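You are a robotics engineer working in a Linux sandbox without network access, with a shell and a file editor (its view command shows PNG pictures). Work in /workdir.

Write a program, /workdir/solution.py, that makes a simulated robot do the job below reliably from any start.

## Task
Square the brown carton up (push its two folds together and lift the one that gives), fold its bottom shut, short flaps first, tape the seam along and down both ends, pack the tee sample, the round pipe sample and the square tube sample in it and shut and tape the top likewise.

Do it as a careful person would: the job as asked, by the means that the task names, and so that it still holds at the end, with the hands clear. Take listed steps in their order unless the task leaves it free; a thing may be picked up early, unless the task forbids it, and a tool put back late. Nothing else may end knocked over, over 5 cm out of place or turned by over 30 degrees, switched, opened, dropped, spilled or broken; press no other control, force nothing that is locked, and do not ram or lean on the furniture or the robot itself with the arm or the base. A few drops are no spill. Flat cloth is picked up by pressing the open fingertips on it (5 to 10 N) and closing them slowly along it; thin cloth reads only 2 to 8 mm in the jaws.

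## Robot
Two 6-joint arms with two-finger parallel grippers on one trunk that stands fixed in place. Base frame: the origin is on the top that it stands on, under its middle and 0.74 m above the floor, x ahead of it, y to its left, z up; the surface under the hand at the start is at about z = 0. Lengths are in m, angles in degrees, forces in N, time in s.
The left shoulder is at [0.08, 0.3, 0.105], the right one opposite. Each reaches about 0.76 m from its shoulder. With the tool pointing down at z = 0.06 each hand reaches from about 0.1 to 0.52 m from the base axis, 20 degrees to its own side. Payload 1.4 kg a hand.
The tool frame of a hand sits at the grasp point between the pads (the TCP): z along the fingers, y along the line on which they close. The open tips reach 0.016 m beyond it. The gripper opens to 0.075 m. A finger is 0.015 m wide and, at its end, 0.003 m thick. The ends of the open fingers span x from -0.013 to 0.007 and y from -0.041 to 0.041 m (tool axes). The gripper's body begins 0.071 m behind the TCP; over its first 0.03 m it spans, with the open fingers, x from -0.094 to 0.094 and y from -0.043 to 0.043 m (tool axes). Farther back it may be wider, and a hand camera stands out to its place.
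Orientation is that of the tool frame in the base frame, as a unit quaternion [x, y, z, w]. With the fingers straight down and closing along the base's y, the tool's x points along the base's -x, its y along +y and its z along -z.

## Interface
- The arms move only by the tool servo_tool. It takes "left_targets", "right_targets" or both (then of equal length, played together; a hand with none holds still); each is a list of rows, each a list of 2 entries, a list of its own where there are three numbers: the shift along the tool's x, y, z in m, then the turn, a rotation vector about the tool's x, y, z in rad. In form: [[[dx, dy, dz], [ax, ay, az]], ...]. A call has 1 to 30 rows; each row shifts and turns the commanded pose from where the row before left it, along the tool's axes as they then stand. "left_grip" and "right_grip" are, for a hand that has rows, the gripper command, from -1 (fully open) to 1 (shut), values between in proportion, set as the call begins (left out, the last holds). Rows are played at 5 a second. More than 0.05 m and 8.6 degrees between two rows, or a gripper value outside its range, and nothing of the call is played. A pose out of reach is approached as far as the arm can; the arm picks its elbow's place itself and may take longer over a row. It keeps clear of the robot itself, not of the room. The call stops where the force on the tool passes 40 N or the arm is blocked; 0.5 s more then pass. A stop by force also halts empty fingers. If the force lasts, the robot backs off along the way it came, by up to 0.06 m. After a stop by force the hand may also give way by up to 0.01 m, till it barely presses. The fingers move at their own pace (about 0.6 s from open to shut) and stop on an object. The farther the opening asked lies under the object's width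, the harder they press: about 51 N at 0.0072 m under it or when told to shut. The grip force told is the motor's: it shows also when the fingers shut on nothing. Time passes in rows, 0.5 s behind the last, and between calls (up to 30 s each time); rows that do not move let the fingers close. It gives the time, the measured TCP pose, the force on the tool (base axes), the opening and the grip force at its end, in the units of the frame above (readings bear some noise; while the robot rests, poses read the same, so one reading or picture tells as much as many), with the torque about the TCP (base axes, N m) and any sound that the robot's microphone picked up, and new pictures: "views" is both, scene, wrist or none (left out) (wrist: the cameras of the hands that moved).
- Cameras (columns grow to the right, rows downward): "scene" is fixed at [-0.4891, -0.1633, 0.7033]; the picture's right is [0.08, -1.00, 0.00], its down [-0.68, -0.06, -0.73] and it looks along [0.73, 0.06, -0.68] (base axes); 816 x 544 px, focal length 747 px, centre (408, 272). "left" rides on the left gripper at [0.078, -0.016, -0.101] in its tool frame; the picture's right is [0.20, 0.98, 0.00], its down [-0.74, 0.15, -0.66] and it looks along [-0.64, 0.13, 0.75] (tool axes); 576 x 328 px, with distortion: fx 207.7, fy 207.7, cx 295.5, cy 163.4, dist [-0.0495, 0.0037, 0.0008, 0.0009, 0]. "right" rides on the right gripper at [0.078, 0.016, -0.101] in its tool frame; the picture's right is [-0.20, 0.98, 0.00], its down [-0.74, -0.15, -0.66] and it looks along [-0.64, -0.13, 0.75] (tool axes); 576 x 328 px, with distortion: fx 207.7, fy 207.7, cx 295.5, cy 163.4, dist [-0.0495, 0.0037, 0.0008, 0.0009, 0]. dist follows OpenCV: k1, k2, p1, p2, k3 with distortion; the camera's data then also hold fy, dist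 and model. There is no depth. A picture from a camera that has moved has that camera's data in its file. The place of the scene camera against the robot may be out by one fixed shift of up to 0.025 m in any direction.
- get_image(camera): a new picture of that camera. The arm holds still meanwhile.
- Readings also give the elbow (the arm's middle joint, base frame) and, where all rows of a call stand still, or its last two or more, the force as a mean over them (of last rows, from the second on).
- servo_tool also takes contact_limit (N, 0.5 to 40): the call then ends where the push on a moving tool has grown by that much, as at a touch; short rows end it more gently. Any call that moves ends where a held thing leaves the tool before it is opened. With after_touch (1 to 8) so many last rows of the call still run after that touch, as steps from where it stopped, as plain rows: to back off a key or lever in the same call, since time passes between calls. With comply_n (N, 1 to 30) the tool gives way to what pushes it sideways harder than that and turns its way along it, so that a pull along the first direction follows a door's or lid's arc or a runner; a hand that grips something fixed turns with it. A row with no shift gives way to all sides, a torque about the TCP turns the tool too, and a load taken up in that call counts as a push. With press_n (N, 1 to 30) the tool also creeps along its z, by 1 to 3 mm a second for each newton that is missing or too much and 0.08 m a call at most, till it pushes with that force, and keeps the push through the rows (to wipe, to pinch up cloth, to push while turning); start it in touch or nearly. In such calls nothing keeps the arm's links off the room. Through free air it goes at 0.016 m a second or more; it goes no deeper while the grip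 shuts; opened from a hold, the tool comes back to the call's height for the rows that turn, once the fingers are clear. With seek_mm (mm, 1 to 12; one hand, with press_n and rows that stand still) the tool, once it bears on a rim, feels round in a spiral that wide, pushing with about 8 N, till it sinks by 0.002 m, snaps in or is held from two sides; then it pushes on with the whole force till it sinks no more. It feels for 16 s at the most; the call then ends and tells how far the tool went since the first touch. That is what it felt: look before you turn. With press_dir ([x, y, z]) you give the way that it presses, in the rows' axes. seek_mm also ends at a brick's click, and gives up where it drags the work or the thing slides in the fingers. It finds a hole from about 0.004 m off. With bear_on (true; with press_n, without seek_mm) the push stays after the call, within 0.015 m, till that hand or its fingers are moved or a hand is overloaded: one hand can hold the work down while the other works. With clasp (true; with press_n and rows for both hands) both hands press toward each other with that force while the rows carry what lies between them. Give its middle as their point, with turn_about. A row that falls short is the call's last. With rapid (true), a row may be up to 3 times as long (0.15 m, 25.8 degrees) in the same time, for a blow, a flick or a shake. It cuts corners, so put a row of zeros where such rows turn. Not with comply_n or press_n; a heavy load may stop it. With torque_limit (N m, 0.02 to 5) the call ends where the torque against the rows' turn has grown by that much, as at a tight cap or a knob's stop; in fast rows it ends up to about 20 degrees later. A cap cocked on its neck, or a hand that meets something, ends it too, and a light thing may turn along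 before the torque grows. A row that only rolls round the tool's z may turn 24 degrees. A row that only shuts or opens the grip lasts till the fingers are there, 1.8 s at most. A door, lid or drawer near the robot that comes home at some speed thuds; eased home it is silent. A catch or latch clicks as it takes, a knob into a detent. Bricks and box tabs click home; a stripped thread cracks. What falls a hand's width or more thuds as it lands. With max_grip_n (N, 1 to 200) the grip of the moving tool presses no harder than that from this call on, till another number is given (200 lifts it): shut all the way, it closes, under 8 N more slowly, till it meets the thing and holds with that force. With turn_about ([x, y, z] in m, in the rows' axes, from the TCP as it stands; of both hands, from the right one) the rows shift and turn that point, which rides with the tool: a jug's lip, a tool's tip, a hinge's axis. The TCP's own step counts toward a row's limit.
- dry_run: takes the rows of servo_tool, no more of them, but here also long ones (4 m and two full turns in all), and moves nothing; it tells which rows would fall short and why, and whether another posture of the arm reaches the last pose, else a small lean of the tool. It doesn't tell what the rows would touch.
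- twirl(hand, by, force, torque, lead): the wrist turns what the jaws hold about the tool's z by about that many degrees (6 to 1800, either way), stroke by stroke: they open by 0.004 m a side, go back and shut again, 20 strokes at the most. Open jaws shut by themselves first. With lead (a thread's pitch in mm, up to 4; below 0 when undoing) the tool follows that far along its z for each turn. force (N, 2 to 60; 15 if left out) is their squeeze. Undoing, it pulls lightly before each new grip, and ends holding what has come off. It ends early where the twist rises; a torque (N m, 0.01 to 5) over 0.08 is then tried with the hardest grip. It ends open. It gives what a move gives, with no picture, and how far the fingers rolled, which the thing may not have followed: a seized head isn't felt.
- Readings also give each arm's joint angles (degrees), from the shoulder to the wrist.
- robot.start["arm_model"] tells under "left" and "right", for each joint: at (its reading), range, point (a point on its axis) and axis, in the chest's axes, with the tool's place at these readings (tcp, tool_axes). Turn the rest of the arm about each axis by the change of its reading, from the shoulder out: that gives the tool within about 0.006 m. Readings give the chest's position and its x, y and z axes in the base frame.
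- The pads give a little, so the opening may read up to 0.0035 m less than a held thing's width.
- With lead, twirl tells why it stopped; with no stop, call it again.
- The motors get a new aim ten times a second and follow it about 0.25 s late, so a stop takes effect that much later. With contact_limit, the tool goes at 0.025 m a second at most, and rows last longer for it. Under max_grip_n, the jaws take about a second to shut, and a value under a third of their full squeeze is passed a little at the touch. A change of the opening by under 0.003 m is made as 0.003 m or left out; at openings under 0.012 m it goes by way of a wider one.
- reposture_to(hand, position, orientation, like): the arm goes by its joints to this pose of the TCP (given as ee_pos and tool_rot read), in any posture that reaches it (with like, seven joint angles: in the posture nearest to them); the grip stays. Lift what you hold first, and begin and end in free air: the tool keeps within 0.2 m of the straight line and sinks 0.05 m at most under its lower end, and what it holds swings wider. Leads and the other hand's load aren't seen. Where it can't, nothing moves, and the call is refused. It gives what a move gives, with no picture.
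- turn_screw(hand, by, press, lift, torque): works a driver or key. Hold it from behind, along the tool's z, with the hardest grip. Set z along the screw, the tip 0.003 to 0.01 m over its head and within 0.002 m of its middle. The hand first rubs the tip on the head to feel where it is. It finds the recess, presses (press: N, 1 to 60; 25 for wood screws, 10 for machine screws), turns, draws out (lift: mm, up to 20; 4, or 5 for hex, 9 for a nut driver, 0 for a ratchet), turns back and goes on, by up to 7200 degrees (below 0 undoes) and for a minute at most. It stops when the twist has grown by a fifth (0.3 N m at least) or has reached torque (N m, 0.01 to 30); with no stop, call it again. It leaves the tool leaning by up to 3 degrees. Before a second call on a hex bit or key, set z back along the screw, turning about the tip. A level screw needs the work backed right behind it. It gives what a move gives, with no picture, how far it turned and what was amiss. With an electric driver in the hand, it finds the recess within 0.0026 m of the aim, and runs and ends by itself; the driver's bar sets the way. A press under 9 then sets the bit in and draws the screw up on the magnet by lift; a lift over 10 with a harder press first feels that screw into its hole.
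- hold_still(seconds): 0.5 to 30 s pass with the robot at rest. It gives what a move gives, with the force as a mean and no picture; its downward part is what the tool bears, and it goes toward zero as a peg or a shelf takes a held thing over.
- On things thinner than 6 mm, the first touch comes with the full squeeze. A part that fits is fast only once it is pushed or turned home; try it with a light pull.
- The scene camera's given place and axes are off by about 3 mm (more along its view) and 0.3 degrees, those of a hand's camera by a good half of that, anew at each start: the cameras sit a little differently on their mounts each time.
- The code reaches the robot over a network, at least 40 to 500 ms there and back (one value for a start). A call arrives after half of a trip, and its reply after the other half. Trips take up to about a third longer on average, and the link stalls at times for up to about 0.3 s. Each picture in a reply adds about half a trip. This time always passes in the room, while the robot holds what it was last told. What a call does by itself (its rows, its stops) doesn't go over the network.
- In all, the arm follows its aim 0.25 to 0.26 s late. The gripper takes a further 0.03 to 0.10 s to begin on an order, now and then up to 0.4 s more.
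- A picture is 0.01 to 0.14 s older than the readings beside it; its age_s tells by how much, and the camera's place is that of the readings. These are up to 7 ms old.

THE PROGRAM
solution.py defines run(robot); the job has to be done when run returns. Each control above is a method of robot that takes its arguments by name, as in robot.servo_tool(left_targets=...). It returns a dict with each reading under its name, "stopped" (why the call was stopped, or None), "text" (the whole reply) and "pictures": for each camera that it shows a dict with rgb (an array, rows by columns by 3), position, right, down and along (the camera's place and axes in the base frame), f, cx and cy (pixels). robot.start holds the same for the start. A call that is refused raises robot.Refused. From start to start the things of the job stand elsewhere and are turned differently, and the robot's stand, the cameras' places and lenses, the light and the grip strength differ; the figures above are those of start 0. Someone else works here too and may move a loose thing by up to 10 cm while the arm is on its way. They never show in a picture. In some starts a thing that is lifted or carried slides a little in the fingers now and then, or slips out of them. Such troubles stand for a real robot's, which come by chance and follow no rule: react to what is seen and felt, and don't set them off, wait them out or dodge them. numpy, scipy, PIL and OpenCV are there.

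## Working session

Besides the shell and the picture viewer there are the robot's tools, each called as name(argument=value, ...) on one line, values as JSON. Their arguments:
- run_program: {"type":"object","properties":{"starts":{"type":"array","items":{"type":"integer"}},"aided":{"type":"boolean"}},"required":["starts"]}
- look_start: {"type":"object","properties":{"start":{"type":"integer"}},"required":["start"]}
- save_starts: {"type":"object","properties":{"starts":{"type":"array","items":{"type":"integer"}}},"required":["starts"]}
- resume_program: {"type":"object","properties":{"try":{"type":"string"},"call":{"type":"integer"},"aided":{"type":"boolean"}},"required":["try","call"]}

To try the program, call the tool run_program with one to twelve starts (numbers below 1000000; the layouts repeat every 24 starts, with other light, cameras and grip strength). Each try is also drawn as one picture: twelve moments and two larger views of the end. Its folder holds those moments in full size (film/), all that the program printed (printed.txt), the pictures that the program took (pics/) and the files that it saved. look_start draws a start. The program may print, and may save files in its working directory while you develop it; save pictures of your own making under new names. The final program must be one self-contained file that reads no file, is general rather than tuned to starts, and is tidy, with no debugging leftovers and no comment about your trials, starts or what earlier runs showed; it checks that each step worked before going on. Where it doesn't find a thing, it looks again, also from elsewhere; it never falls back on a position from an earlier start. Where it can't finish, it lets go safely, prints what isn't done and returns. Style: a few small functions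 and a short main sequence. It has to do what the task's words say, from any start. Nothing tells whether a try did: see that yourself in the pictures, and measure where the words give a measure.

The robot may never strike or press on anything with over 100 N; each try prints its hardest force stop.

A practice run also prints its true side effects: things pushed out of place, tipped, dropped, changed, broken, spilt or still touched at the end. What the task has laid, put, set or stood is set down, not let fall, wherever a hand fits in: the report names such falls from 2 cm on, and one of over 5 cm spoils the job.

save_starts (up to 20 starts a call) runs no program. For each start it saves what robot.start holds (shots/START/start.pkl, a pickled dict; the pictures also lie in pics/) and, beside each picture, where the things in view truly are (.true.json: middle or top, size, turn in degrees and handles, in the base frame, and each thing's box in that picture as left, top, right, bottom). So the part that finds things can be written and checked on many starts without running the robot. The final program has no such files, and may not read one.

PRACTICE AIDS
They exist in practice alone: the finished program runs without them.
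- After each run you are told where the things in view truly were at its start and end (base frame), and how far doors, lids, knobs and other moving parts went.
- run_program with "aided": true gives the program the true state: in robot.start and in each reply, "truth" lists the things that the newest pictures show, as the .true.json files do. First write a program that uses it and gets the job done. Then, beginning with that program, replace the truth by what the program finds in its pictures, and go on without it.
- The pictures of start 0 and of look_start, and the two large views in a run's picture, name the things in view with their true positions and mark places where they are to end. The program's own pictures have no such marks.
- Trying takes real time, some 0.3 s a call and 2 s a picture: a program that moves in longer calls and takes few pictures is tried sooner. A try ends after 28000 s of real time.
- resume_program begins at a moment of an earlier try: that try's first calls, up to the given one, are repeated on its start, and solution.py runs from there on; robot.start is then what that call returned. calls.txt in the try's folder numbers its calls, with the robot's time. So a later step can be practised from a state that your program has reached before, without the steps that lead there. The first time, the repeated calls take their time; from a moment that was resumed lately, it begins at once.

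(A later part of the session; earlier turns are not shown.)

```bash
cd /workdir && cat src/c_bot.py dev/harness.py
```

```text
# ---------------------------------------------------------------- moving

NOTHING = np.zeros((0, 4))


def jaws(gap):
    return 1 - gap / .0375


class Bot:
    """Moves the two soft arms, allowing for their friction, their misreadings and the forces that they are to exert."""

    def __init__(self, robot):
        self.robot, self.now = robot, robot.start
        BASE.update(BUILT)
        self.fix, self.tints, ties = 0 * DOUBT, {}, np.diag(DOUBT)
        for h in BASE:                                   # the misreadings cancel where the hands begin
            i = SLOT[h]
            ties[i + 6:i + 9, i:i + 6] = -jacobian(h, self.read_joints(h))[:3] * rad(DOUBT[i:i + 6])
        self.doubt = self.prior = ties @ ties.T
        self.sent = {h: self.reading(h) for h in BASE}   # as commanded
        self.goal = {h: self.pose(h) for h in BASE}      # as meant
        self.side = {h: np.zeros(6) for h in BASE}       # which way each joint went last
        self.bias = {h: np.zeros((2, 6)) for h in BASE}  # corrections to each joint's aim, and to its slack
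        self.push = {h: [] for h in BASE}                # (force, its point in the tool frame)
        self.most = dict.fromkeys(BASE, 40.)             # the hardest push that an arm does not balk at
        self.borne = {h: [] for h in BASE}               # likewise, for the weight of what the hand holds
        self.load = dict.fromkeys(BASE, NOTHING)         # balls that fill what the hand holds
        self.solids = {}

    def call(self, control, **args):
        try:
            reply = getattr(self.robot, control)(**args)
        except self.robot.Refused as why:
            raise Trouble(f'refused: {why}')
        if control not in ('get_image', 'dry_run'):
            self.now = reply
        return reply

    def reading(self, h):
        return T(self.now[h + '_ee_pos'], Rotation.from_quat(self.now[h + '_tool_rot']).as_matrix())

    def offsets(self, h):
        return self.fix[SLOT[h]:][:6]

    def read_joints(self, h):
        return ik(h, shift(self.reading(h), BASE[h] - BUILT[h]))[0]

    def joints(self, h):
        return self.read_joints(h) + self.offsets(h)

    def pose(self, h):
        return fk(h, self.joints(h))

    def gap(self, h):
        return self.now[h + '_finger_gap']

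    def view(self, name, picture):
        view = View(name, picture, *((self.reading(name), self.read_joints(name)) if name in BASE else ()))
        view.pose = view.camera(self.fix)
        balls = [[(*p, r + .006) for p in np.linspace(a, b, 16)] for a, b, r in stand().values()]
        balls.append([(-.2, 0, .64, .09)])
        for h in BASE:
            P, r, _, _ = self.balls(h, self.joints(h))
            balls.append(np.c_[P, r + .012][np.r_[9:len(r) - 11, -9:0] if h == name else slice(None)])
        view.mask(np.vstack(balls), self.gap(name) if name in BASE else 0)
        known = self.tints.get(name, (.1, self.tints.get('scene', (0, 1))[1]))
        self.tints[name] = max(known, view.white_balance(), key=lambda tint: tint[0])
        view.sort(self.tints[name][1])
        return view

    def look(self, *cameras):
        return [self.view(c, self.call('get_image', camera=c)['pictures'][c]) for c in cameras or SLOT]

    def align(self, views):
        for view in views:
            view.pose = view.camera(self.fix)

    def correct(self, fix, doubt):
        """Takes over a better guess at the misreadings."""
        for h in BASE:
            q = ik(h, self.goal[h])[0] + fix[SLOT[h]:][:6] - self.offsets(h)
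            BASE[h] = BUILT[h] + fix[SLOT[h] + 6:][:3]
            self.goal[h] = fk(h, q)
        self.fix, self.doubt = fix, doubt + np.diag(DOUBT ** 2) * .001

    def leads(self, h, path):
        """Joint angles along the path, and how far beyond them to aim against friction and for the hand's push."""
        joints, margin = ik(h, [self.goal[h]] + path)
        if margin[1:].min() < -2:
            raise Blocked(f'the {h} hand cannot reach there')
        sides = [self.side[h]]
        for step in np.diff(joints, axis=0):
            sides.append(np.clip(sides[-1] + step / .2, -1, 1))
        self.side[h], q, (bias, more) = sides[-1], joints[1:], self.bias[h]
        pushes = [(force / max(1, norm(force) / self.most[h]), at) for force, at in self.push[h]] + self.borne[h]
        return q, (slack(q) + more) * sides[1:] + bias + sum(lead(h, q, *push) for push in pushes)

    def rows(self, aims):
        """The arguments that take the hands through these poses."""
        return {h + '_targets': [[D[:3, 3].tolist(), rotvec(D[:3, :3]).tolist()]
                                 for D in inv([self.sent[h], *poses[:-1]]) @ poses] for h, poses in aims.items()}

    def aims(self, paths):
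        """What to command for the paths, leading them by less where the robot would not allow it."""
        def led(share):
            return {h: shift(fk(h, np.clip(q + ahead * share - self.offsets(h), LO[h], HI[h])), BUILT[h] - BASE[h])
                    for h, (q, ahead) in plan.items()}

        plan = {h: self.leads(h, path) for h, path in paths.items()}
        roomy = min(self.own_room(h, q + ahead).min() for h, (q, ahead) in plan.items()) > .015
        for share in (1, .85, .7, .5, .3):
            some = {h: poses[::-1 - len(poses) // 30][::-1] for h, poses in led(share + .05).items()}
            if roomy or 'short by' not in self.call('dry_run', **self.rows(some))['text']:
                return led(share)
        raise Blocked('the arms would meet the robot')

    def play(self, paths, grips=()):
        """Plays a list of poses for one hand or both."""
        n = max(map(len, paths.values()))
        aims = self.aims({h: list(p) + [p[-1]] * (n - len(p)) for h, p in paths.items()})
        poses = {h: [self.sent[h]] for h in paths}
        for i in range(n):
            k = max(len(line(poses[h][-1], aims[h][i], .048, 8.3)) for h in paths)
            for h, done in poses.items():
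                done += [lerp(done[-1], aims[h][i], (j + 1) / k) for j in range(k)]
        self.goal.update({h: path[-1] for h, path in paths.items()})
        for i in range(1, len(poses[h]), 30):
            part = {h: poses[h][i:i + 30] for h in paths}
            reply = self.call('servo_tool', **self.rows(part), **{h + '_grip': g for h, g in dict(grips).items()})
            self.sent.update({h: part[h][-1] for h in paths})
            if reply['stopped'] or 'approached as far' in reply['text']:
                sagged = 'blocked' in reply['text'] and any(self.borne[h] and not self.push[h] for h in paths)
                for h in BASE if reply['stopped'] else paths:
                    self.resume(h, reply)
                raise Trouble(reply['stopped']) if reply['stopped'] and not sagged else Short('a hand fell short')

    def resume(self, h, reply):
        """Starts afresh from where the hand was when a call ended early. A stop halts both hands."""
        self.now = reply
        self.relax(h)
        self.sent[h], self.goal[h] = self.reading(h), self.pose(h)
        self.call('reposture_to', hand=h, position=self.now[h + '_ee_pos'], orientation=self.now[h + '_tool_rot'])

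    def move(self, h, goal, step=.03, wait=0, grip=None):
        self.play({h: line(self.goal[h], goal, step) + [goal] * wait}, {} if grip is None else {h: grip})

    def moves(self, goals, step=.03):
        self.play({h: line(self.goal[h], goal, step) for h, goal in goals.items()})

    def nudge(self, h, d, step=.03):
        self.move(h, shift(self.goal[h], d), step)

    def hold(self, rows=3):
        """Both hands stay, with whatever push they have been given."""
        self.play({h: [self.goal[h]] * rows for h in BASE})

    def grip(self, h, value):
        with suppress(Short):
            self.move(h, self.goal[h], wait=3, grip=value)

    def press(self, h, force, at=END):
        self.push[h] = [(force, at)]
        self.move(h, self.goal[h], wait=2)

    def bear(self, h, force):
        """Builds the push up bit by bit. Where the arm balks at that, it is spared the full force from then on."""
        before = self.push[h][0][0]
        for push in np.linspace(before, force, int(norm(force - before) / 2) + 2)[1:]:
            self.push[h] = [(push, END)]
            try:
                self.move(h, self.goal[h], wait=1)
            except Trouble:
                self.most[h] = max(13, min(self.most[h], norm(push)) - 2)
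                raise

    def lag(self, h):
        return ik(h, self.goal[h])[0] - self.joints(h)

    def settle(self, *hands):
        """Takes out what is left between the goals and the readings."""
        for _ in range(3):
            hands = [h for h in hands if (V(*dist(self.pose(h), self.goal[h])) > (.0012, 1)).any()]
            for h in hands:
                lag = self.lag(h) * (abs(self.lag(h)) > .12)
                self.bias[h] += .4 * lag * (np.ones(6), self.side[h])
                self.side[h] = np.where(lag, np.sign(lag), self.side[h])
            if hands:
                self.play({h: [self.goal[h]] for h in hands})

    def follow(self, paths, within=.005, tries=4):
        """Plays the paths against some load, and pushes on till these hands have got to their ends."""
        rest = {h: [self.goal[h]] for h in BASE if self.push[h]}
        for _ in range(tries):
            self.play({**rest, **paths})
            for h in paths:
                self.bias[h][0] = np.clip(self.bias[h][0] + .7 * self.lag(h), -BIAS, BIAS)
            if all(dist(self.pose(h), self.goal[h])[0] < within for h in paths):
                return True
            paths = {h: [self.goal[h]] for h in paths}
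        return False

    def relax(self, *hands):
        for h in hands:
            self.push[h], self.bias[h] = [], np.zeros((2, 6))

    def touch(self, h, goal, early=.008, far=.02):
        """Creeps to the goal and on until something holds the hand back; gives the pose there."""
        way = unit(goal[:3, 3] - self.goal[h][:3, 3])
        self.move(h, shift(goal, -way * early), .008)
        least = np.inf
        for _ in range(int((early + far) / .004) + 1):
            lag = (self.goal[h] - self.pose(h))[:3, 3] @ way
            least = min(least, lag)
            if lag - least > .005:
                break
            self.nudge(h, way * .004, .002)
        return self.pose(h)

    def balls(self, h, q, gap=None):
        return arm_balls(h, q, np.vstack([hand_balls(h, self.gap(h) if gap is None else gap), self.load[h]]))

    def obstacles(self, skip=()):
        return [part for name, parts in self.solids.items() if name not in skip for part in parts]

    def apart(self, h, q, others, gap=None):
        """How far the arm stays from the other one at any of these poses of its hand."""
        P, r, _, _ = self.balls(h, q, gap)
        Q, t, _, _ = self.balls(OTHER[h], ik(OTHER[h], others)[0], gap)
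        return (norm(P[..., None, None, :] - Q, axis=-1) - r[:, None, None] - t).min((-1, -2, -3)) - .015

    def own_room(self, h, q, gap=None, alone=False):
        """How far the arm stays from the robot itself, both truly and by the robot's own reckoning."""
        P, r, s, e = self.balls(h, q, gap)
        read = self.balls(h, q - self.offsets(h), gap)[0] + BUILT[h] - BASE[h]
        fixed = {**off_stand(P, r), 'read': np.minimum(*map(off_stand(read, r).get, ('foot', 'pole')))}
        own = np.minimum(fixed.pop(h), to_segment(P, s, e) - .039 - r)[..., :-11]
        gaps = [g.min(-1) for g in fixed.values()] + [own.min(-1) - .005]
        return np.min(gaps if alone else gaps + [self.apart(h, q, [self.goal[OTHER[h]]], gap)], 0)

    def room(self, h, q, skip=(), gap=None, more=(), tips=0):
        """How much room the arm has all round; tips is added to that of the fingertips and under what they hold."""
        P, r, _, _ = self.balls(h, q, gap)
        r[:2] -= tips
        things = outside(P, r, self.obstacles(skip) + list(more))
        r[9:-11] -= 2 * tips
        return np.min([self.own_room(h, q, gap, 'arm' in skip), things, (P[..., 2] - r).min(-1) + .008], 0)

    def fit(self, h, poses, skip=(), gap=0, more=(), force=None):
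        """How well the arm fits at all of these tool poses, also while it exerts the force: above 0 where it does."""
        q, margin = ik(h, np.stack(np.broadcast_arrays(*poses), -3))
        gaps = [(margin - 3) / 400, self.room(h, q, skip, gap, more, .03)]
        if force is not None:
            q = q + lead(h, q, force[..., None, :])
            gaps += [self.own_room(h, q, gap, True) + .01, (np.minimum(q - LO[h], HI[h] - q).min(-1) + 3) / 400]
        return np.min(gaps, 0).min(-1)

    def route(self, h, a, z, gap):
        """Joint angles to pass on a free way from a to z."""
        ends = [(self.room(h, q, gap=gap), q[2], fk(h, q)[:3, 3]) for q in (a, z)]

        def free(u, v, need, bent=40):
            q = np.linspace(u, v, 30)
            M, _, _, _, c = chain(h, q)
            for room, elbow, p in ends:
                away = norm(M[..., :3, 3] - p, axis=-1)
                need, bent = np.minimum(need, room - .003 + .2 * away), np.minimum(bent, elbow - 2 + 50 * away)
            outward = ((c - BASE[h]) * rz(q[..., 0])[..., 0]).sum(-1)
            return ((self.room(h, q, gap=gap) > need) & (outward > .048) & (q[..., 2] > bent)).all(0)

        if free(a, z, .03):
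            return [z]
        rng, weight = np.random.default_rng(0), V(1.5, 1.5, 1, .6, .5, .4)
        for need, spread in ((.035, .8), (.03, 1.3), (.022, 1), (.015, 1.5), (.008, 1), (.002, .6)):
            via = a + (z - a) * rng.choice([0, .3, .5, .7, 1], (1500, 1))
            via += (rng.normal(size=via.shape) * 22 + V(0, -12, -6, 0, 0, 0)) * spread * rng.uniform(.2, 1, (1500, 1))
            via = np.clip(via, LO[h] + 8, HI[h] - 8)
            via = via[self.room(h, via, gap=gap) > need][:250]
            first, last = via[free(via * 0 + a, via, need)], via[free(via, via * 0 + z, need)]
            u, v = np.repeat(first, len(last), 0), np.tile(last, (len(first), 1))
            cost = sum(norm(d * weight, axis=-1) for d in (u - a, v - u, z - v))
            for batch in np.array_split(np.argsort(cost)[:600], 6) if len(cost) > 5 else ():
                good = batch[free(u[batch], v[batch], need)]
                if len(good):
                    return [u[good[0]], v[good[0]], z]
        raise Blocked(f'no free way for the {h} hand')

    def back_off(self, h):
        """Moves the hand a little in the way that gives it most room."""
        ways = grid(*[(-1, 0, 1)] * 3)
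        poses = shift(self.goal[h], ways / norm(ways, axis=1).clip(1)[:, None] * V(.008, .016, .03)[:, None, None])
        q, margin = ik(h, poses)
        room = np.minimum(self.room(h, q), np.where(margin < min(3, margin[0, 13] - .5), -1, 1))
        self.move(h, poses[-1, (room.sum(0) + .002 * ways[:, 2]).argmax()], .012)

    def travel(self, h, goal, gap=None):
        """Goes to the goal by a way that keeps clear of everything known. Where it falls short, it sets out anew."""
        for _ in range(2):
            with suppress(Short):
                return self.set_out(h, goal, gap)
            if self.borne[h] and (V(*dist(self.goal[h], goal)) < (.025, 8)).all():      # there, but sagging
                return
            with suppress(Short):
                self.back_off(h)
        self.set_out(h, goal, gap)

    def set_out(self, h, goal, gap):
        z, margin = ik(h, goal)
        if margin < 0:
            raise Blocked(f'the {h} hand cannot reach there')
        for _ in range(2):
            if self.room(h, ik(h, self.goal[h])[0]) < 0 and dist(self.goal[h], goal)[0] > .03:
                self.back_off(h)
        way = [ik(h, self.goal[h])[0]]
        way += self.route(h, way[0], z, gap)
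        self.bias[h] *= 0
        pace = 1 / (1 + sum(norm(force) for force, _ in self.borne[h]) / 4)
        path = [M for u, v in zip(way, way[1:]) for M in joint_line(h, u, v, pace)] + [goal]
        if gap is None or abs(gap - self.gap(h)) < .003:
            return self.play({h: path})
        self.play({h: path[:3]})
        self.play({h: path[2:]}, {h: jaws(gap)})

    def peer(self, h, target, way, distance=.3, roll=0):
        """Brings the hand's camera to look at the target, about along the way."""
        k = .016 if h == R else -.016

        def pose(head, pitch, roll, d, aside):
            A = pointing(head, pitch, roll)
            ray = (A @ rx(aside)) @ unit((-.39, -k * 8, .91))
            return T(target - ray * d[..., None] - A @ V(.078, k, -.101), A), ray

        def room(*x):
            M, ray = pose(*x)
            q = ik(h, M)[0]
            gaps = [self.fit(h, [M], gap=None), self.apart(h, q, [self.goal[OTHER[h]]]) - .03,
                    np.minimum(q[:, 2] - 35, 150 - q[:, 2]) / 400]
            return np.min(gaps, 0).clip(max=.04) + .07 * (ray @ unit(way) - 1)

        head = deg(np.arctan2(*(target - BASE[h])[1::-1]))
        x = choose(room, (head, 60, roll, distance, 0), (120, 70, 120, .08, 32), .04)
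        self.travel(h, pose(*x)[0], None if len(self.load[h]) else 0)

# ---- development harness (not part of the final program)
import pickle,time,base64,zlib,traceback
np.set_printoptions(precision=4,suppress=True,linewidth=200)
def I(v): return '('+','.join(str(int(round(x))) for x in v)+')'
MM=V(1000,1000,1)
def pack_(o):
    if isinstance(o,Thing): return ('THING',type(o).__name__,{k:pack_(v) for k,v in o.__dict__.items() if k not in('shapes',)})
    if isinstance(o,dict): return {k:pack_(v) for k,v in o.items()}
    if isinstance(o,list): return [pack_(v) for v in o]
    if isinstance(o,tuple) and o and isinstance(o[0],Thing): return [pack_(v) for v in o]
    return o
def unpack(o):
    if isinstance(o,tuple) and len(o)==3 and isinstance(o[0],str) and o[0]=='THING': t=globals()[o[1]].__new__(globals()[o[1]]);t.__dict__.update(unpack(o[2]));return t
    if isinstance(o,dict): return {k:unpack(v) for k,v in o.items()}
    if isinstance(o,list): return [unpack(v) for v in o]
    return o
class Dev(Job):
    done=0
    @property
    def last(s): return LAST
    def oops(s,e):
        print('TROUBLE',f'#{s.n}',e,[f'{f.name}:{f.lineno}' for f in traceback.extract_tb(e.__traceback__)][1:-1]);s._oops=getattr(s,'_oops',0)+1
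        if s._oops>OOPS: raise KeyError('enough')
    def __init__(s,robot,state=None):
        Job.__init__(s,robot);s.n=0;s.truth={};s._log=[];s._views=[];s._marks={}
        if state and state['bias'][L].ndim==1: state['bias']={h:np.zeros((2,6)) for h in BASE}
        if state: state.pop('r',0);state.pop('seen',0);s.__dict__.update(unpack(state));BASE.update({h:BUILT[h]+s.fix[SLOT[h]+6:][:3] for h in BASE})
        if s.held: s.held=(s.samples.get(s.held[0].name,s.gun),s.held[1])
        s.note(s.now)
    def note(s,r):
        if 'truth' not in r and 'time' not in r: return
        s._seen={t['name']:t for t in r.get('truth',[]) or []};s.truth.update(s._seen)
    def snap(s):
        d=pack_({k:v for k,v in s.__dict__.items() if k not in('robot','now') and not k.startswith('_')})
        d['seen']=s._seen;d['r']={k:v for k,v in s.now.items() if k not in('pictures','truth','text')};return pickle.loads(pickle.dumps(d))
    def mark(s,name): s._marks[name]=s.snap();print(f'== {name} @{s.n} t{s.now["time"]:.0f}',carton_state(s))
    def call(s,control,**a):
        if s.now['time']>TCAP: raise KeyError('enough time')
        r=Job.call(s,control,**a);s.n+=1;s.note(r)
        msg=[l for l in r.get('text','').split('\n') if 'out of reach' in l or 'stopped' in l or 'sound' in l or ('heard' in l and 'rip' not in l and 'snap' not in l)]
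        if control=='dry_run' and ('short by' in r['text'] or not hasattr(s,'_dry')): s._dry=1;print('   dry',r['text'][:200].replace('\n',' '));msg=0
        if msg: print(f'   >>#{s.n}',[l[:40]+'..'+l[-110:] if len(l)>160 else l for l in msg])
        s._log.append(pickle.loads(pickle.dumps(dict(n=s.n,seen=s._seen,r={k:v for k,v in s.now.items() if k not in('pictures','truth','text')},goal=s.goal,fix=s.fix,push=s.push,sent=s.sent,side=s.side,bias=s.bias))));return r
    def view(s,name,picture):
        v=Job.view(s,name,picture);v.n=s.n
        if SAVE: s._views.append((s.n,name,dict(picture,rgb=cv2.imencode('.png',picture['rgb'])[1]),dict(s.snap(),bare=0,inland=0)))
        return v
    def play(s,paths,grips=(),**o):
        for h,p in paths.items():
            q,m=ik(h,p)
            if m.min()<0: print('! reach',h,I(q[m.argmin()]),round(m.min(),1),int(m.argmin()),len(p))
            keep=s.load[h];s.load[h]=keep[:0];c=s.room(h,q,skip=[k for k in s.solids if k not in('leaflet','wall')]+['arm'],tips=.05).min();s.load[h]=keep
            if c<-.005: print(f'! room #{s.n}',h,round(c,3))
        Job.play(s,paths,grips)
    def force(s,h): return np.array(s.now.get(h+'_mean force',s.now[h+'_wrist_force']))
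    def say(s,tag,*hs):
        print(f'#{s.n} {tag}',*[f'|{h[0]} p{I(s.pose(h)[:3,3]*1000)} e{I((s.pose(h)-s.goal[h])[:3,3]*1000)} a{I(deg(rotvec(s.pose(h)[:3,:3]@s.goal[h][:3,:3].T)))} F{I(s.force(h))} g{s.gap(h)*1000:.0f}' for h in hs],carton_state(s))
    def gunsay(s,Q,a,roller):
        o='';t=s._seen.get('red tape gun');M=cpose(s) if s._seen and 'MOCK' not in globals() else None
        if t and M is not None:
            n=M[:3,2]*np.sign(M[:3,2]@Q[:3,1]);c,h=[(V(*p)-M[:3,3])@n for p in(t['centre'],t['handles'][0])];o=f'Y{(c+1.57*(c-h))*1000:.0f} lean{deg((h-c)/.092):.0f} d{I(Q[:3,:3].T@(t["centre"]-xf(s.pose(R)@s.held[1],Z*.029))*1000)} C{I(xf(inv(Q),M[:3,3])[:2]*1000)}{wrap(yaw_of(M)-yaw_of(Q),180):.0f}'
        snd=[l for l in s.now.get('text','').split('\n') if l.startswith('heard')]
        print(f'#{s.n}',I(V(*a)*(1000,1000,1,1,1)),'ro',I(xf(inv(Q)@s.pose(R),roller)*1000),'F',I(Q[:3,:3].T@s.force(R)),o,*[l[7:] for l in snd])
SAVE=True;LAST=99;OOPS=5;TCAP=3500
def part(b,n): return b._seen.get(('brown carton '+n).strip())
def W(b):
    for k in('left','right','back'):
        t=part(b,k+' wall')
        if t: return 180-t['now'] if k=='back' else t['now']
    return 90
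def cpose(b):
    """true pose of the carton: origin mid of the walls, x to the right wall, y to the top, z to the back wall"""
    w=rad(W(b));s=V(np.cos(w),0,np.sin(w));n=V(s[2],0,-s[0])
    Q={'left wall':(V(-.11,0,0)-n*.002,n),'right wall':(V(.11,0,0)+n*.002,-n),'back wall':(s*.075+V(0,0,.002),V(0,0,-1)),'':(-s*.075-V(0,0,.002),V(0,0,1))};P={k:v[0] for k,v in Q.items()}
    for w,(p,n) in Q.items():
        w=w.split(' ')[0] or 'front'
        for e,k in(('top',1),('bottom',-1)):
            t=part(b,f'{w} {e} flap')
            if t: a=rad(t['now']);P[f'{w} {e} flap']=p+n*.0375*np.sin(a)+V(0,k*((.0465 if w in('left','right') else .0505)+.0375*np.cos(a)),0)
    K=[k for k in P if part(b,k)]
    if len(K)<3: return None
    A=np.array([P[k] for k in K],float);B=np.array([part(b,k)['centre'] for k in K])
    r=Rotation.align_vectors(B-B.mean(0),A-A.mean(0))[0].as_matrix();return T(B.mean(0)-r@A.mean(0),r)
def carton_state(b):
    if 'MOCK' in globals() or not b._seen: return ''
    g=lambda n:(f"{part(b,n)['now']:.0f}" if part(b,n) else '?');o=f'W{W(b):.1f}'
    for e in('bottom','top'):
        f='/'.join(g(f'{w} {e} flap') for w in('left','right','front','back'))
        if f.strip('-0?/'): o+=' '+e[0].upper()+f
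    M=cpose(b)
    if M is not None: o+=f" C{I(M[:3,3]*1000)}{I(Rotation.from_matrix(M[:3,:3]).as_euler('ZYX',degrees=True))}"
    return o
def true_x(b,t):
    if t.name=='carton':
        M=cpose(b)
        if M is None: return None
        w=W(b) if (M[2,2]>.7 or M[2,1]>.7) else 180-W(b)
        p=M[:3,3]-(0 if t.height else M[:3,0]*.075*np.cos(rad(w)));return V(*p[:2],yaw_of(M),w)
    k=[v for n,v in b._seen.items() if t.name in n and not t.name=='carton']
    return V(*k[0]['centre'][:2],k[0].get('yaw',0)) if k else None
_find=find
def find(b,ts,views,*a,**k):
    t0=time.time();ok=t=_find(b,ts,views,*a,**k)
    if not ok: print(f'#{b.n} NOT FOUND {ts[0].name} {len(views)}v');return ok
    x=true_x(b,t)
    if VERB: print(f'#{b.n} find {t.name} {len(views)}v {t.share:.2f} {I(t.x*np.r_[MM,[1]*(len(t.x)-3)]) if t.name=="carton" else I(t.x*MM)}',f'g{ts.index(t)}'*(len(ts)>1),'' if x is None else f'err {I((t.x[:2]-x[:2])*1000)}{I(wrap(t.x[2:len(x)]-x[2:],180))}')
    return ok
VERB=True
def run(robot):
    st=None
    if 'STATES' in globals():
        S=[pickle.loads(zlib.decompress(base64.b64decode(x))) for x in STATES];st=min(S,key=lambda s:abs(s['r']['time']-robot.start['time'])+norm(np.subtract(s['r']['right_ee_pos'],robot.start['right_ee_pos'])))
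    b=Dev(robot,st)
    try: job(b)
    except Trouble as e: print('TROUBLE',e,[f'{f.name}:{f.lineno}' for f in traceback.extract_tb(e.__traceback__)][1:-1])
    except Exception as e: print('ENOUGH' if 'enough' in str(e) else traceback.format_exc())
    b.mark('end');pickle.dump({'log':b._log,'views':b._views,'marks':b._marks},open('log.pkl','wb'));print('\n'+' '*2500)
_identify=identify
def identify(b,p,views):
    k=_identify(b,p,views);print('#ID',I(p*1000),*[f'{t.share:.2f}' for t in k],I(max(k,key=lambda t:t.share).x*MM));return k
```

```bash
cd /workdir && cat src/g_square.py; cat dev/firstq.py; cat dev/mm.sh; ls dev runs | head -150 | tr '\n' ' '
```

```text
# ---------------------------------------------------------------- squaring the carton up and turning it over

# Where both arms can work on the carton: to open it, to tip it up, to fold its flaps and to tape it.
OPENING, TIPPING = flat(.255, -.18, -56), flat(.312, -.255, -97)
FOLDING, TAPING = flat(.31, -.2, -50), flat(.325, -.21, -53)


def fold(angle):
    """The fold that rises, in the frame of the lying carton."""
    return V(LONG, 0, WALL) + ry(-angle)[..., 0] * 2 * SHORT


def upright_tip(C, p, tilt, out=28, at=END):
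    """Shut fingers with their flat toward -x, the hand leaning toward +x by tilt and toward -y by out."""
    return C @ T(p, ry(tilt) @ rx(out) @ pointing(0, 90, -90)) @ T(-at)


def anchor(C, z=0):
    return tip(C, (-.122, 0, z), -24, 56, -90)


PAW = V(.002, .0375, .016)      # the end of one of the open fingers


def astride(C, angle, up=0, off=0):
    """Open fingers astride the rising fold, one on the roof and one behind the wall."""
    behind = max(0, WALL / np.sin(rad(angle)) - .014 / np.tan(rad(angle))) + off
    return upright_tip(C, fold(angle) + V(behind - .0728, 0, WALL + .001 + up), 14, 18, PAW)


def finger(C, x, y, head, pitch, z=.012):
    return tip(C, V(x, y, z), head, pitch, -90)


def drag(b, goal):
    """Slides the flat carton to the goal under a fingertip of each hand."""
    def room(h, *x):
        return b.fit(h, [finger(C, *x, z) for C in (b.carton.pose, goal) for z in (.01, .05)], ('carton', 'arm'))

    def plan():
        for h, usual in ((L, (-.06, .02, 0, 75)), (R, (.1, .03, 0, 98))):
            spots[h] = choose(lambda *x: room(h, *x), usual, (.04, .06, 40, 23), .02)
        return {h: finger(b.carton.pose, *spots[h], .05) for h in BASE}

    spots = {}
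    approach(b, b.carton, plan, {L: 0, R: 0})
    C = b.carton.pose
    for h in BASE:
        b.goal[h] = b.touch(h, finger(C, *spots[h]))
        b.press(h, -4 * Z)
    paths = {h: [M @ inv(C) @ b.goal[h] for M in line(C, goal, .012, 3)] for h in BASE}
    b.push = {h: [(unit((paths[h][-1] - b.goal[h])[:3, 3]) * 2 - 4 * Z, END)] for h in BASE}
    b.follow(paths, .006, 3)
    b.relax(L, R)
    b.moves({h: shift(b.pose(h), Z * .04) for h in BASE})
    b.carton = see(b, b.carton.but(goal))


def push_folds(b, height):
    """Pushes the two folds of the flat carton together and lifts the right one, which gives."""
    approach(b, b.carton, lambda: {L: anchor(b.carton.pose, .04),
                                   R: upright_tip(b.carton.pose, (.293, 0, .03), 28)}, {L: 0, R: 0})
    C = b.carton.pose
    u = C[:3, 0]
    b.move(L, anchor(C, .02))
    b.settle(L)
    b.goal[L] = b.touch(L, anchor(C, .004))
    for force in (7, 14):
        b.press(L, -force * Z)
    z = xf(b.touch(R, upright_tip(C, (.293, 0, 0), 28)), END)[2] + height
    b.move(R, upright_tip(C, (.293, 0, z + .006), 28))
    b.move(R, upright_tip(C, (.28, 0, z), 28))
    b.settle(R)
    C = C @ T(X * -.004)                                 # it slides up to the left finger
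    b.move(R, upright_tip(C, (.25, 0, z), 28), .005)
    for angle, force in ((2, 5), (2, 10), (2, 16), (2, 22), (2, 28), (5, 28), (8, 28), (11, 26), (15, 24), (20, 20),
                         (28, 16), (38, 12), (50, 9), (62, 7), (76, 5), (90, 4)):
        b.push = {L: [(u * force * .8 - Z * max(14, force * .7), END)],
                  R: [(C[:3, :3] @ unit(V(-LONG, 0, WALL) - fold(angle)) * force, END)]}
        p = fold(angle) - fold(2) + V(.25 + .01 * min(1, (angle - 2) / 30), 0, z)
        b.play({R: line(b.goal[R], upright_tip(C, p, np.clip(32 - .6 * angle, -3, 28)), .006), L: [b.goal[L]] * 2})
        if angle == 2 and xf(inv(C) @ b.pose(R), END)[0] < .238:       # it has passed over the fold
            break
    b.hold(20 if angle > 2 else 1)
    b.relax(R)
    if angle > 2:
        b.play({R: [upright_tip(C, fold(a) + V(.0003 * (90 - a), 0, 0), -3) for a in range(86, 14, -4)]})
    b.nudge(R, u * .02 + Z * .03)
    b.relax(L)
    b.nudge(L, Z * .03 - u * .01)
    b.carton = see(b, *[b.carton.but(angle=a) for a in (40, 25, 55, 2)])


def lean_over(b):
    """Leans the half open carton over to the other side and holds it there, so that it springs back to square."""
    approach(b, b.carton, lambda: {L: anchor(b.carton.pose @ T(-X * .004), .03),
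                                   R: eased(astride(b.carton.pose, b.carton.x[3], .035, .015))}, {L: 0, R: .075})
    C, now = b.carton.pose, b.carton.x[3]
    u = C[:3, 0]

    def lean(steps):
        for a, along, down in steps:
            if a > now:
                b.push[R] = [(-u * along, PAW * (1, -1, 1)), (-Z * down, PAW)]
                b.move(R, astride(C, a), .008)

    b.move(L, anchor(C, .02))
    b.settle(L)
    b.goal[L] = b.touch(L, anchor(C, .004))
    b.press(L, -7 * Z)
    b.move(R, astride(C, now, .008, .012), .008)
    b.settle(R)
    b.move(R, astride(C, now, -.003, .012), .004)
    C = C @ T(X * -.004)
    lean([(now + 5, 2, 0), (55, 3, 0), (70, 3, 0), (82, 4, 1), (89, 4, 3), (92, 3, 10), (94, 2, 19)])
    b.relax(L)
    b.nudge(L, (Z - u) * .02)
    note(b, b.carton.but(angle=93))
    withdraw(b, L)
    lean([(102, 0, 16), (115, 0, 9), (130, 0, 5), (138, 0, 4)])
    b.hold(30)
    b.hold(25)
    b.relax(R)
    b.play({R: [astride(C, a, .005 + (134 - a) * .0001) for a in range(134, 84, -4)]})
    b.move(R, eased(shift(b.goal[R], u * .03 + Z * .006)))
    b.move(R, eased(shift(b.goal[R], u * .085)))
    b.carton = see(b, *[b.carton.but(angle=a) for a in (90, 75, 55)])


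def square_up(b):
    for height in (.009, .008, .011, .009, .007):
        for _ in range(3):
            if b.carton.x[3] < 12 and (V(*dist(b.carton.pose, OPENING)) > (.015, 5)).any():
                drag(b, OPENING)
        if b.carton.x[3] < 12:
            push_folds(b, height)
    for _ in range(3):
        if 12 < b.carton.x[3] < 78:
            lean_over(b)
    if not 78 <= b.carton.x[3] < 102:
        raise Trouble('the carton is not square')


SIDE = {L: -1, R: 1}
PINS = {L: (2, 8, -40), R: (135, 30, -170)}  # how the fingers usually point at the end walls


def pin(h, F, off, *angles):
    """A fingertip on an end wall; F lies midway between the two walls."""
    return tip(F, X * SIDE[h] * (LONG + WALL + .001 + off), *angles)


def pin_room(b, h, way, angles, skip):
    """How well a hand that points so fits on the end wall all along the way, with only its tip touching."""
    poses = [pin(h, way[0], .025, *angles)] + [pin(h, F, 0, *angles) for F in way]
    return np.minimum(b.fit(h, poses, skip, force=way[0][..., :3, 0] * -6 * SIDE[h]),
                      skim(h, pointing(*angles), X * SIDE[h]) / 800)


def clasp(b, course, force):
    """Holds the carton between a fingertip on each end wall, and takes their middle through the frames of course()."""
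    def plan():
        way = course()
        for h, usual in PINS.items():
            angles[h] = choose(lambda *x: pin_room(b, h, way, x, ('carton', 'arm')), usual, (45, 40, 180), .02)
        print('#pins', {h: (I(a), round(float(pin_room(b, h, way, a, ('carton', 'arm'))), 3)) for h, a in angles.items()})
        return {h: pin(h, way[0], .025, *angles[h]) for h in BASE}

    angles = {}
    approach(b, b.carton, plan, {L: 0, R: 0})
    way = course()
    b.moves({h: pin(h, way[0], .015, *angles[h]) for h in BASE})
    b.settle(L, R)
    b.moves({h: pin(h, way[0], 0, *angles[h]) for h in BASE}, .008)
    for F, G in zip([way[0]] + way, way):
        b.push = {h: [(-SIDE[h] * G[:3, 0] * force, END)] for h in BASE}
        b.play({h: [pin(h, M, 0, *angles[h]) for M in line(F, G, .008, 2) + [G] * 2] for h in BASE})
        b.say('pin', L, R)
        if norm(xf(b.pose(L), END) - xf(b.pose(R), END)) < 2 * LONG - .02:
            break
    b.relax(L, R)
    b.hold(2)
    b.moves({h: pin(h, G, .025, *angles[h]) for h in BASE}, .008)


def slide(b, goal, within=(.012, 4)):
    """Slides the open carton to the goal. The fingers press a little aslant, so that it stays square."""
    def course():
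        c = b.carton
        F = T(Z * max(c.height - .02, .07), rz((c.x[3] - 90) / 3)) if c.height else T(ry(-c.x[3])[:, 0] * .05, ry(-3))
        return [M @ F for M in (c.pose, lerp(c.pose, aim, .5), aim)]

    aim = goal
    for _ in range(3):
        if (V(*dist(b.carton.pose, goal)) > within).any():
            clasp(b, course, 3.5 if b.samples else 8)
            b.carton = see(b, b.carton.but(goal))
            if (V(*dist(b.carton.pose, aim)) < (.025, 10)).all():
                aim = lerp(goal, aim @ inv(b.carton.pose) @ goal, .7)


def nip(C, angle, slant, x, off=0):
    """Jaws on the near edge of the lying carton's roof, coming in aslant from the left."""
    return C @ T(fold(angle) + V(x - LONG, -.107 - off, WALL / 2), rz(-slant) @ frame(Y, -X)) @ T(Z * -off)


def tipped(C, angle, height):
    """The frame of the lying carton when it is tipped away from the robot, to stand with its middle at this height."""
    return C @ T(Z * (height * np.sin(rad(angle)) + .079 * np.cos(rad(angle))), rx(-angle)) @ T(Z * -.079)


def tipping(start, goal, height, angles):
    return [shift(tipped(lerp(start, goal, (a / 90) ** 2), a, height), Z * min(a / 1500, .009)) for a in angles]


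def nip_room(b, way, slant, x):
    poses = [nip(way[0], 90, slant, x, .028)] + [nip(C, 90, slant, x) for C in way]
    corner = xf(inv(nip(T(), 90, slant, x)), (-.112, -.1215, .156))[..., 0]
    return np.minimum(b.fit(L, poses, ['carton'], .04), corner - .001)


def stand_up(b, goal, height):
    """Takes the lying carton by its near flap and stands it at the goal. One that is not yet taped is set square."""
    def plan():
        way = tipping(b.carton.pose, goal, height, (0, 30, 65, 90))
        grasp[:] = choose(lambda *x: nip_room(b, way, *x), (58, -.04), (20, .06), .02)
        print('#nip', I(grasp * (1, 1000)), round(float(nip_room(b, way, *grasp)), 3))
        return {L: nip(b.carton.pose, b.carton.x[3], *grasp, .03)}

    grasp = np.zeros(2)
    withdraw(b, R)
    approach(b, b.carton, plan, {L: .04})
    c = b.carton
    b.move(L, plan()[L])
    b.settle(L)
    b.move(L, nip(c.pose, c.x[3], *grasp), .01)
    b.settle(L)
    b.grip(L, 1)
    b.say('nip', L)
    if height == BOTTOM_UP:
        b.press(L, Z * -2.5)
        b.follow({L: [nip(c.pose, a, *grasp) for a in np.arange(c.x[3], 108, 2)]}, .01, 2)
        b.relax(L)
        b.play({L: [nip(c.pose, a, *grasp) for a in range(106, 90, -2)]})
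    b.push[L] = [(Z * 1.2, Z * .09)]
    b.play({L: [nip(C, 92, *grasp) for C in tipping(c.pose, goal, height, range(2, 91, 2))]})
    b.settle(L)
    b.say('over', L)
    b.relax(L)
    b.nudge(L, Z * -.012, .003)
    b.say('down', L)
    b.grip(L, jaws(.03))
    b.move(L, nip(tipped(goal, 90, height), 92, *grasp, .03), .01)
    b.carton = see(b, c.but(goal, 88, 0 * SHUT, lower=SHUT * (height == UPRIGHT), height=height), c, c.but(goal))


def tip_up(b, goal, height):
    for _ in range(3):
        if b.carton.height == LYING:
            slide(b, TIPPING)
            stand_up(b, goal, height)
    if b.carton.height != height:
        raise Trouble('the carton does not stand')


def turn_bottom_up(b):
    tip_up(b, FOLDING, BOTTOM_UP)


def turned(c):
    """What may become of the carton that is turned off its open top."""
    return [c.but(angle=90, upper=upper, lower=SHUT - upper, height=height)
            for upper, height in ((SHUT, LYING), (0 * SHUT, UPRIGHT), (SHUT, BOTTOM_UP))]


def turn_upright(b):
    """Lifts the carton by two points off its middle, so that it swings round, lays it down and stands it up."""
    def course():
        way = (0, .162), (0, .162), (0, .138), (-.02, .12), (-.03, .106)
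        return [b.carton.pose @ T((0, -.037, .105))] + [place @ T((0, *p)) for p in way]

    place = FOLDING @ flat(-.012, .01, -8)
    for _ in range(3):
        if b.carton.height == BOTTOM_UP:
            clasp(b, course, 8)
            b.carton = see(b, *turned(b.carton.but(place)))
    tip_up(b, TAPING, UPRIGHT)
    slide(b, TAPING)
exec(open('/workdir/dev/lib.py').read())
if len(sys.argv)>3: exec(open(sys.argv[3]).read())
class Rob:
    Refused=KeyError
    def __init__(s,st): s.start=st
    def get_image(s,camera): return s.start
S=sorted(int(x) for x in os.listdir('/workdir/shots') if x.isdigit())
k,n=int(sys.argv[1]),int(sys.argv[2]);o=[]
for s in S[k::n]:
    b=Job(Rob(start(s)));views=b.look('scene',R,L);t=truth(s).get('leaflet')
    if not t: print(s,'no truth');continue
    xt=V(*t['centre'][:2],t.get('yaw',0));t0=time.time()
    ok=first_leaflet(b,views) if 'first_leaflet' in globals() else find(b,[b.leaflet],views,(.3,.45,90),.03,.2)
    e=b.leaflet.x-xt;sh=getattr(b.leaflet,'share',0)
    good=ok and norm(e[:2])<.04 and abs(e[2])<8
    o.append(f'{sh:.2f}')
    if not good:
        b.align(views)
        print(s,s%24,'BAD',f'{sh:.2f}',I(e*(1000,1000,1)),'suit true/found',suit(views,b.leaflet.probes,np.array([flat(*xt),b.leaflet.pose])),'share at truth',round(locate(b,b.leaflet,views,xt,.03)[0],2),f'{time.time()-t0:.1f}s')
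print(len(o),' '.join(sorted(o)))
#!/bin/bash
# mm.sh A B [grep]: two mock processes
cd /workdir; (OMP_NUM_THREADS=1 python3 dev/mock.py $1 v > /tmp/m1.txt 2>&1 &  OMP_NUM_THREADS=1 python3 dev/mock.py $2 v > /tmp/m2.txt 2>&1; wait); cat /tmp/m1.txt /tmp/m2.txt | grep -v "^  #[0-9]\|^  ==" | grep -E "${3:-.}" | sed 's/ sample//; s/square //; s/round //; s/tape //; s/^  //' | cut -c1-170 | awk '/^START/{printf "\n%s:",$0;next}{printf " %s;",$0}'; echo
dev: asideq.py base.py bl.py blk.py blk2.py cal.py cal2.py cal3.py cart.py col.pkl crop.py endq.py firstq.py fitcol.py fitcol2.py flapq.py gun.py gun2.py gunhist.py gunplan.py gz.py harness.py hist.py j0.py j1.py j2.py j3.py j4.py j5.py j6.py j7.py kin.py lagq.py last.py layouts.pkl leafq.py legq.py lib.py mm.sh mock.py mock_more.py mont.py motion.py nipq.py off.py p.sh p1.py p10.py p11.py p12.py p13.py p14.py p15.py p16.py p17.py p18.py p19.py p2.py p20.py p21.py p22.py p23.py p24.py p25.py p26.py p27.py p28.py p29.py p3.py p30.py p31.py p32.py p4.py p5.py p6.py p7.py p8.py p9.py pf.py pinq.py pr.sh q1.py q2.py q3.py q4.py q5.py q6.py q7.py rect.py ripq.py scan5.py scan6.py scan7.py scan8.py show.py strokeq.py sub.py t.py t1.py t2.py t3.py t4.py t5.py t6.py t7.py t8.py tintq.py tools.py top.py tr.sh turnq.py up.py vis.py vw.py wallq.py wallq2.py wallq3.py wb.py x1.py  runs: 003_start1 004_start0 005_start0 006_start0 007_start22 008_start22 009_start22 010_start22 011_start22 012_start22 013_start22 014_start22 014_start46 015_start15 016_start15 017_start15 018_start15 019_start15 020_start15 021_start12 022_start12 023_start12 024_start12 025_start12 026_start12 027_start12 028_start12 029_start12 
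```

```bash
cd /workdir && sed -n 1,135p src/a_geo.py; grep -n "def tip" -A8 src/*.py | head -30; grep -n "^END\|^def off_stand\|^def stand" -A9 src/a_geo.py
```

```text
"""Square a flat carton up, shut and tape its bottom, pack three samples, shut and tape its top."""
from contextlib import suppress
from copy import copy
from itertools import combinations, product

import cv2
import numpy as np
from scipy.linalg import block_diag
from scipy.spatial import ConvexHull
from scipy.spatial.transform import Rotation

rad, deg, norm = np.radians, np.degrees, np.linalg.norm


class Trouble(Exception):
    """A step did not work."""


class Blocked(Trouble):
    """A hand cannot get where it should; nothing has moved."""


class Short(Trouble):
    """A hand fell short of a pose without meeting anything."""


# ---------------------------------------------------------------- geometry (m, degrees, 4x4 poses)

def V(*a):
    return np.stack(np.broadcast_arrays(*a), -1).astype(float)


def unit(v):
    return np.asarray(v, float) / norm(v)


def wrap(a, period=360):
    return (a + period / 2) % period - period / 2


def turn(axis, angle):
    i, j = (axis + 1) % 3, (axis + 2) % 3
    M = np.zeros(np.shape(angle) + (3, 3))
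    M[..., axis, axis] = 1
    M[..., i, i] = M[..., j, j] = np.cos(rad(angle))
    M[..., j, i] = np.sin(rad(angle))
    M[..., i, j] = -M[..., j, i]
    return M


def rx(a):
    return turn(0, a)


def ry(a):
    return turn(1, a)


def rz(a):
    return turn(2, a)


def rot(v):
    return Rotation.from_rotvec(v).as_matrix()


def rotvec(M):
    return Rotation.from_matrix(M).as_rotvec()


def T(p=(0, 0, 0), axes=np.eye(3)):
    M = np.zeros(np.broadcast_shapes(np.shape(p)[:-1], np.shape(axes)[:-2]) + (4, 4))
    M[..., :3, :3], M[..., :3, 3], M[..., 3, 3] = axes, p, 1
    return M


def inv(M):
    return np.linalg.inv(M)


def xf(M, P):
    """Points P, given in the frame (or frames) M, in the outer frame."""
    P = np.asarray(P, float)
    return P @ np.swapaxes(M[..., :3, :3], -1, -2) + (M[..., None, :3, 3] if P.ndim > 1 else M[..., :3, 3])


def shift(M, d):
    return T(d) @ M


def frame(z, x):
    z = unit(z)
    x = unit(np.asarray(x, float) - z * (z @ np.asarray(x, float)))
    return np.stack([x, np.cross(z, x), z], 1)


def flat(x, y, yaw, z=0):
    return T(V(x, y, z), rz(yaw))


def yaw_of(M):
    return deg(np.arctan2(M[1, 0], M[0, 0]))


def lerp(A, B, t):
    return T(A[:3, 3] + (B[:3, 3] - A[:3, 3]) * t, A[:3, :3] @ rot(rotvec(A[:3, :3].T @ B[:3, :3]) * t))


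def dist(A, B):
    return norm(A[:3, 3] - B[:3, 3]), deg(norm(rotvec(A[:3, :3].T @ B[:3, :3])))


def line(A, B, step=.03, angle=7):
    d, a = dist(A, B)
    n = max(1, int(np.ceil(max(d / step, a / angle))))
    return [lerp(A, B, (i + 1) / n) for i in range(n)]


def to_segment(P, A, B):
    d = (B - A)[..., None, :]
    P = P - A[..., None, :]
    t = np.clip((P * d).sum(-1) / (d * d).sum(-1), 0, 1)
    return norm(P - t[..., None] * d, axis=-1)


def solid(M, normals, offsets):
    """A convex obstacle: its outward normals and their offsets."""
    N = np.asarray(normals, float) @ M[:3, :3].T
    return N, np.asarray(offsets, float) + N @ M[:3, 3]


def box(M, lo, hi):
    return solid(M, np.vstack([np.eye(3), -np.eye(3)]), np.r_[hi, -np.asarray(lo)])


src/a_geo.py:186:def tip(S, p, *angles):
src/a_geo.py-187-    """The tool pose that has the fingers' end at p, pointing so, in the frame S."""
src/a_geo.py-188-    return S @ T(p, pointing(*angles)) @ TIP
src/a_geo.py-189-
src/a_geo.py-190-
src/a_geo.py-191-def chain(h, q):
src/a_geo.py-192-    """Tool pose and shoulder, elbow and the two wrist points, for one or many sets of joint angles."""
src/a_geo.py-193-    q1, q2, q3, q4, q5, q6 = np.moveaxis(q, -1, 0)
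src/a_geo.py-194-    A = rz(q1)
--
src/g_square.py:209:def tipped(C, angle, height):
src/g_square.py-210-    """The frame of the lying carton when it is tipped away from the robot, to stand with its middle at this height."""
src/g_square.py-211-    return C @ T(Z * (height * np.sin(rad(angle)) + .079 * np.cos(rad(angle))), rx(-angle)) @ T(Z * -.079)
src/g_square.py-212-
src/g_square.py-213-
src/g_square.py:214:def tipping(start, goal, height, angles):
src/g_square.py-215-    return [shift(tipped(lerp(start, goal, (a / 90) ** 2), a, height), Z * min(a / 1500, .009)) for a in angles]
src/g_square.py-216-
src/g_square.py-217-
src/g_square.py-218-def nip_room(b, way, slant, x):
src/g_square.py-219-    poses = [nip(way[0], 90, slant, x, .028)] + [nip(C, 90, slant, x) for C in way]
src/g_square.py-220-    corner = xf(inv(nip(T(), 90, slant, x)), (-.112, -.1215, .156))[..., 0]
src/g_square.py-221-    return np.minimum(b.fit(L, poses, ['carton'], .04), corner - .001)
src/g_square.py-222-
--
src/g_square.py:259:def tip_up(b, goal, height):
src/g_square.py-260-    for _ in range(3):
src/g_square.py-261-        if b.carton.height == LYING:
src/g_square.py-262-            slide(b, TIPPING)
src/g_square.py-263-            stand_up(b, goal, height)
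176:END = V(.002, 0, .016)                          # the end of the shut fingers
177-TIP = T(-END)
178-X, Y, Z = np.eye(3)
179-
180-
181-def pointing(head, pitch, roll=0):
182-    """Axes of a tool that points toward head and down by pitch; unrolled, its camera is underneath."""
183-    return rz(head) @ ry(pitch) @ rx(roll) @ FLANGE
184-
185-
--
281:def stand():
282-    """Ends and radii of the camera post and of the feet of the arms."""
283-    return {'foot': (0 * Z, .055 * Z, .048), 'pole': (.1 * Z, V(-.195, 0, .6), .035),
284-            **{h: (p - .105 * Z, p - .015 * Z, .065) for h, p in BASE.items()}}
285-
286-
287:def off_stand(P, radii):
288-    return {k: to_segment(P, a, b) - r - radii for k, (a, b, r) in stand().items()}
```

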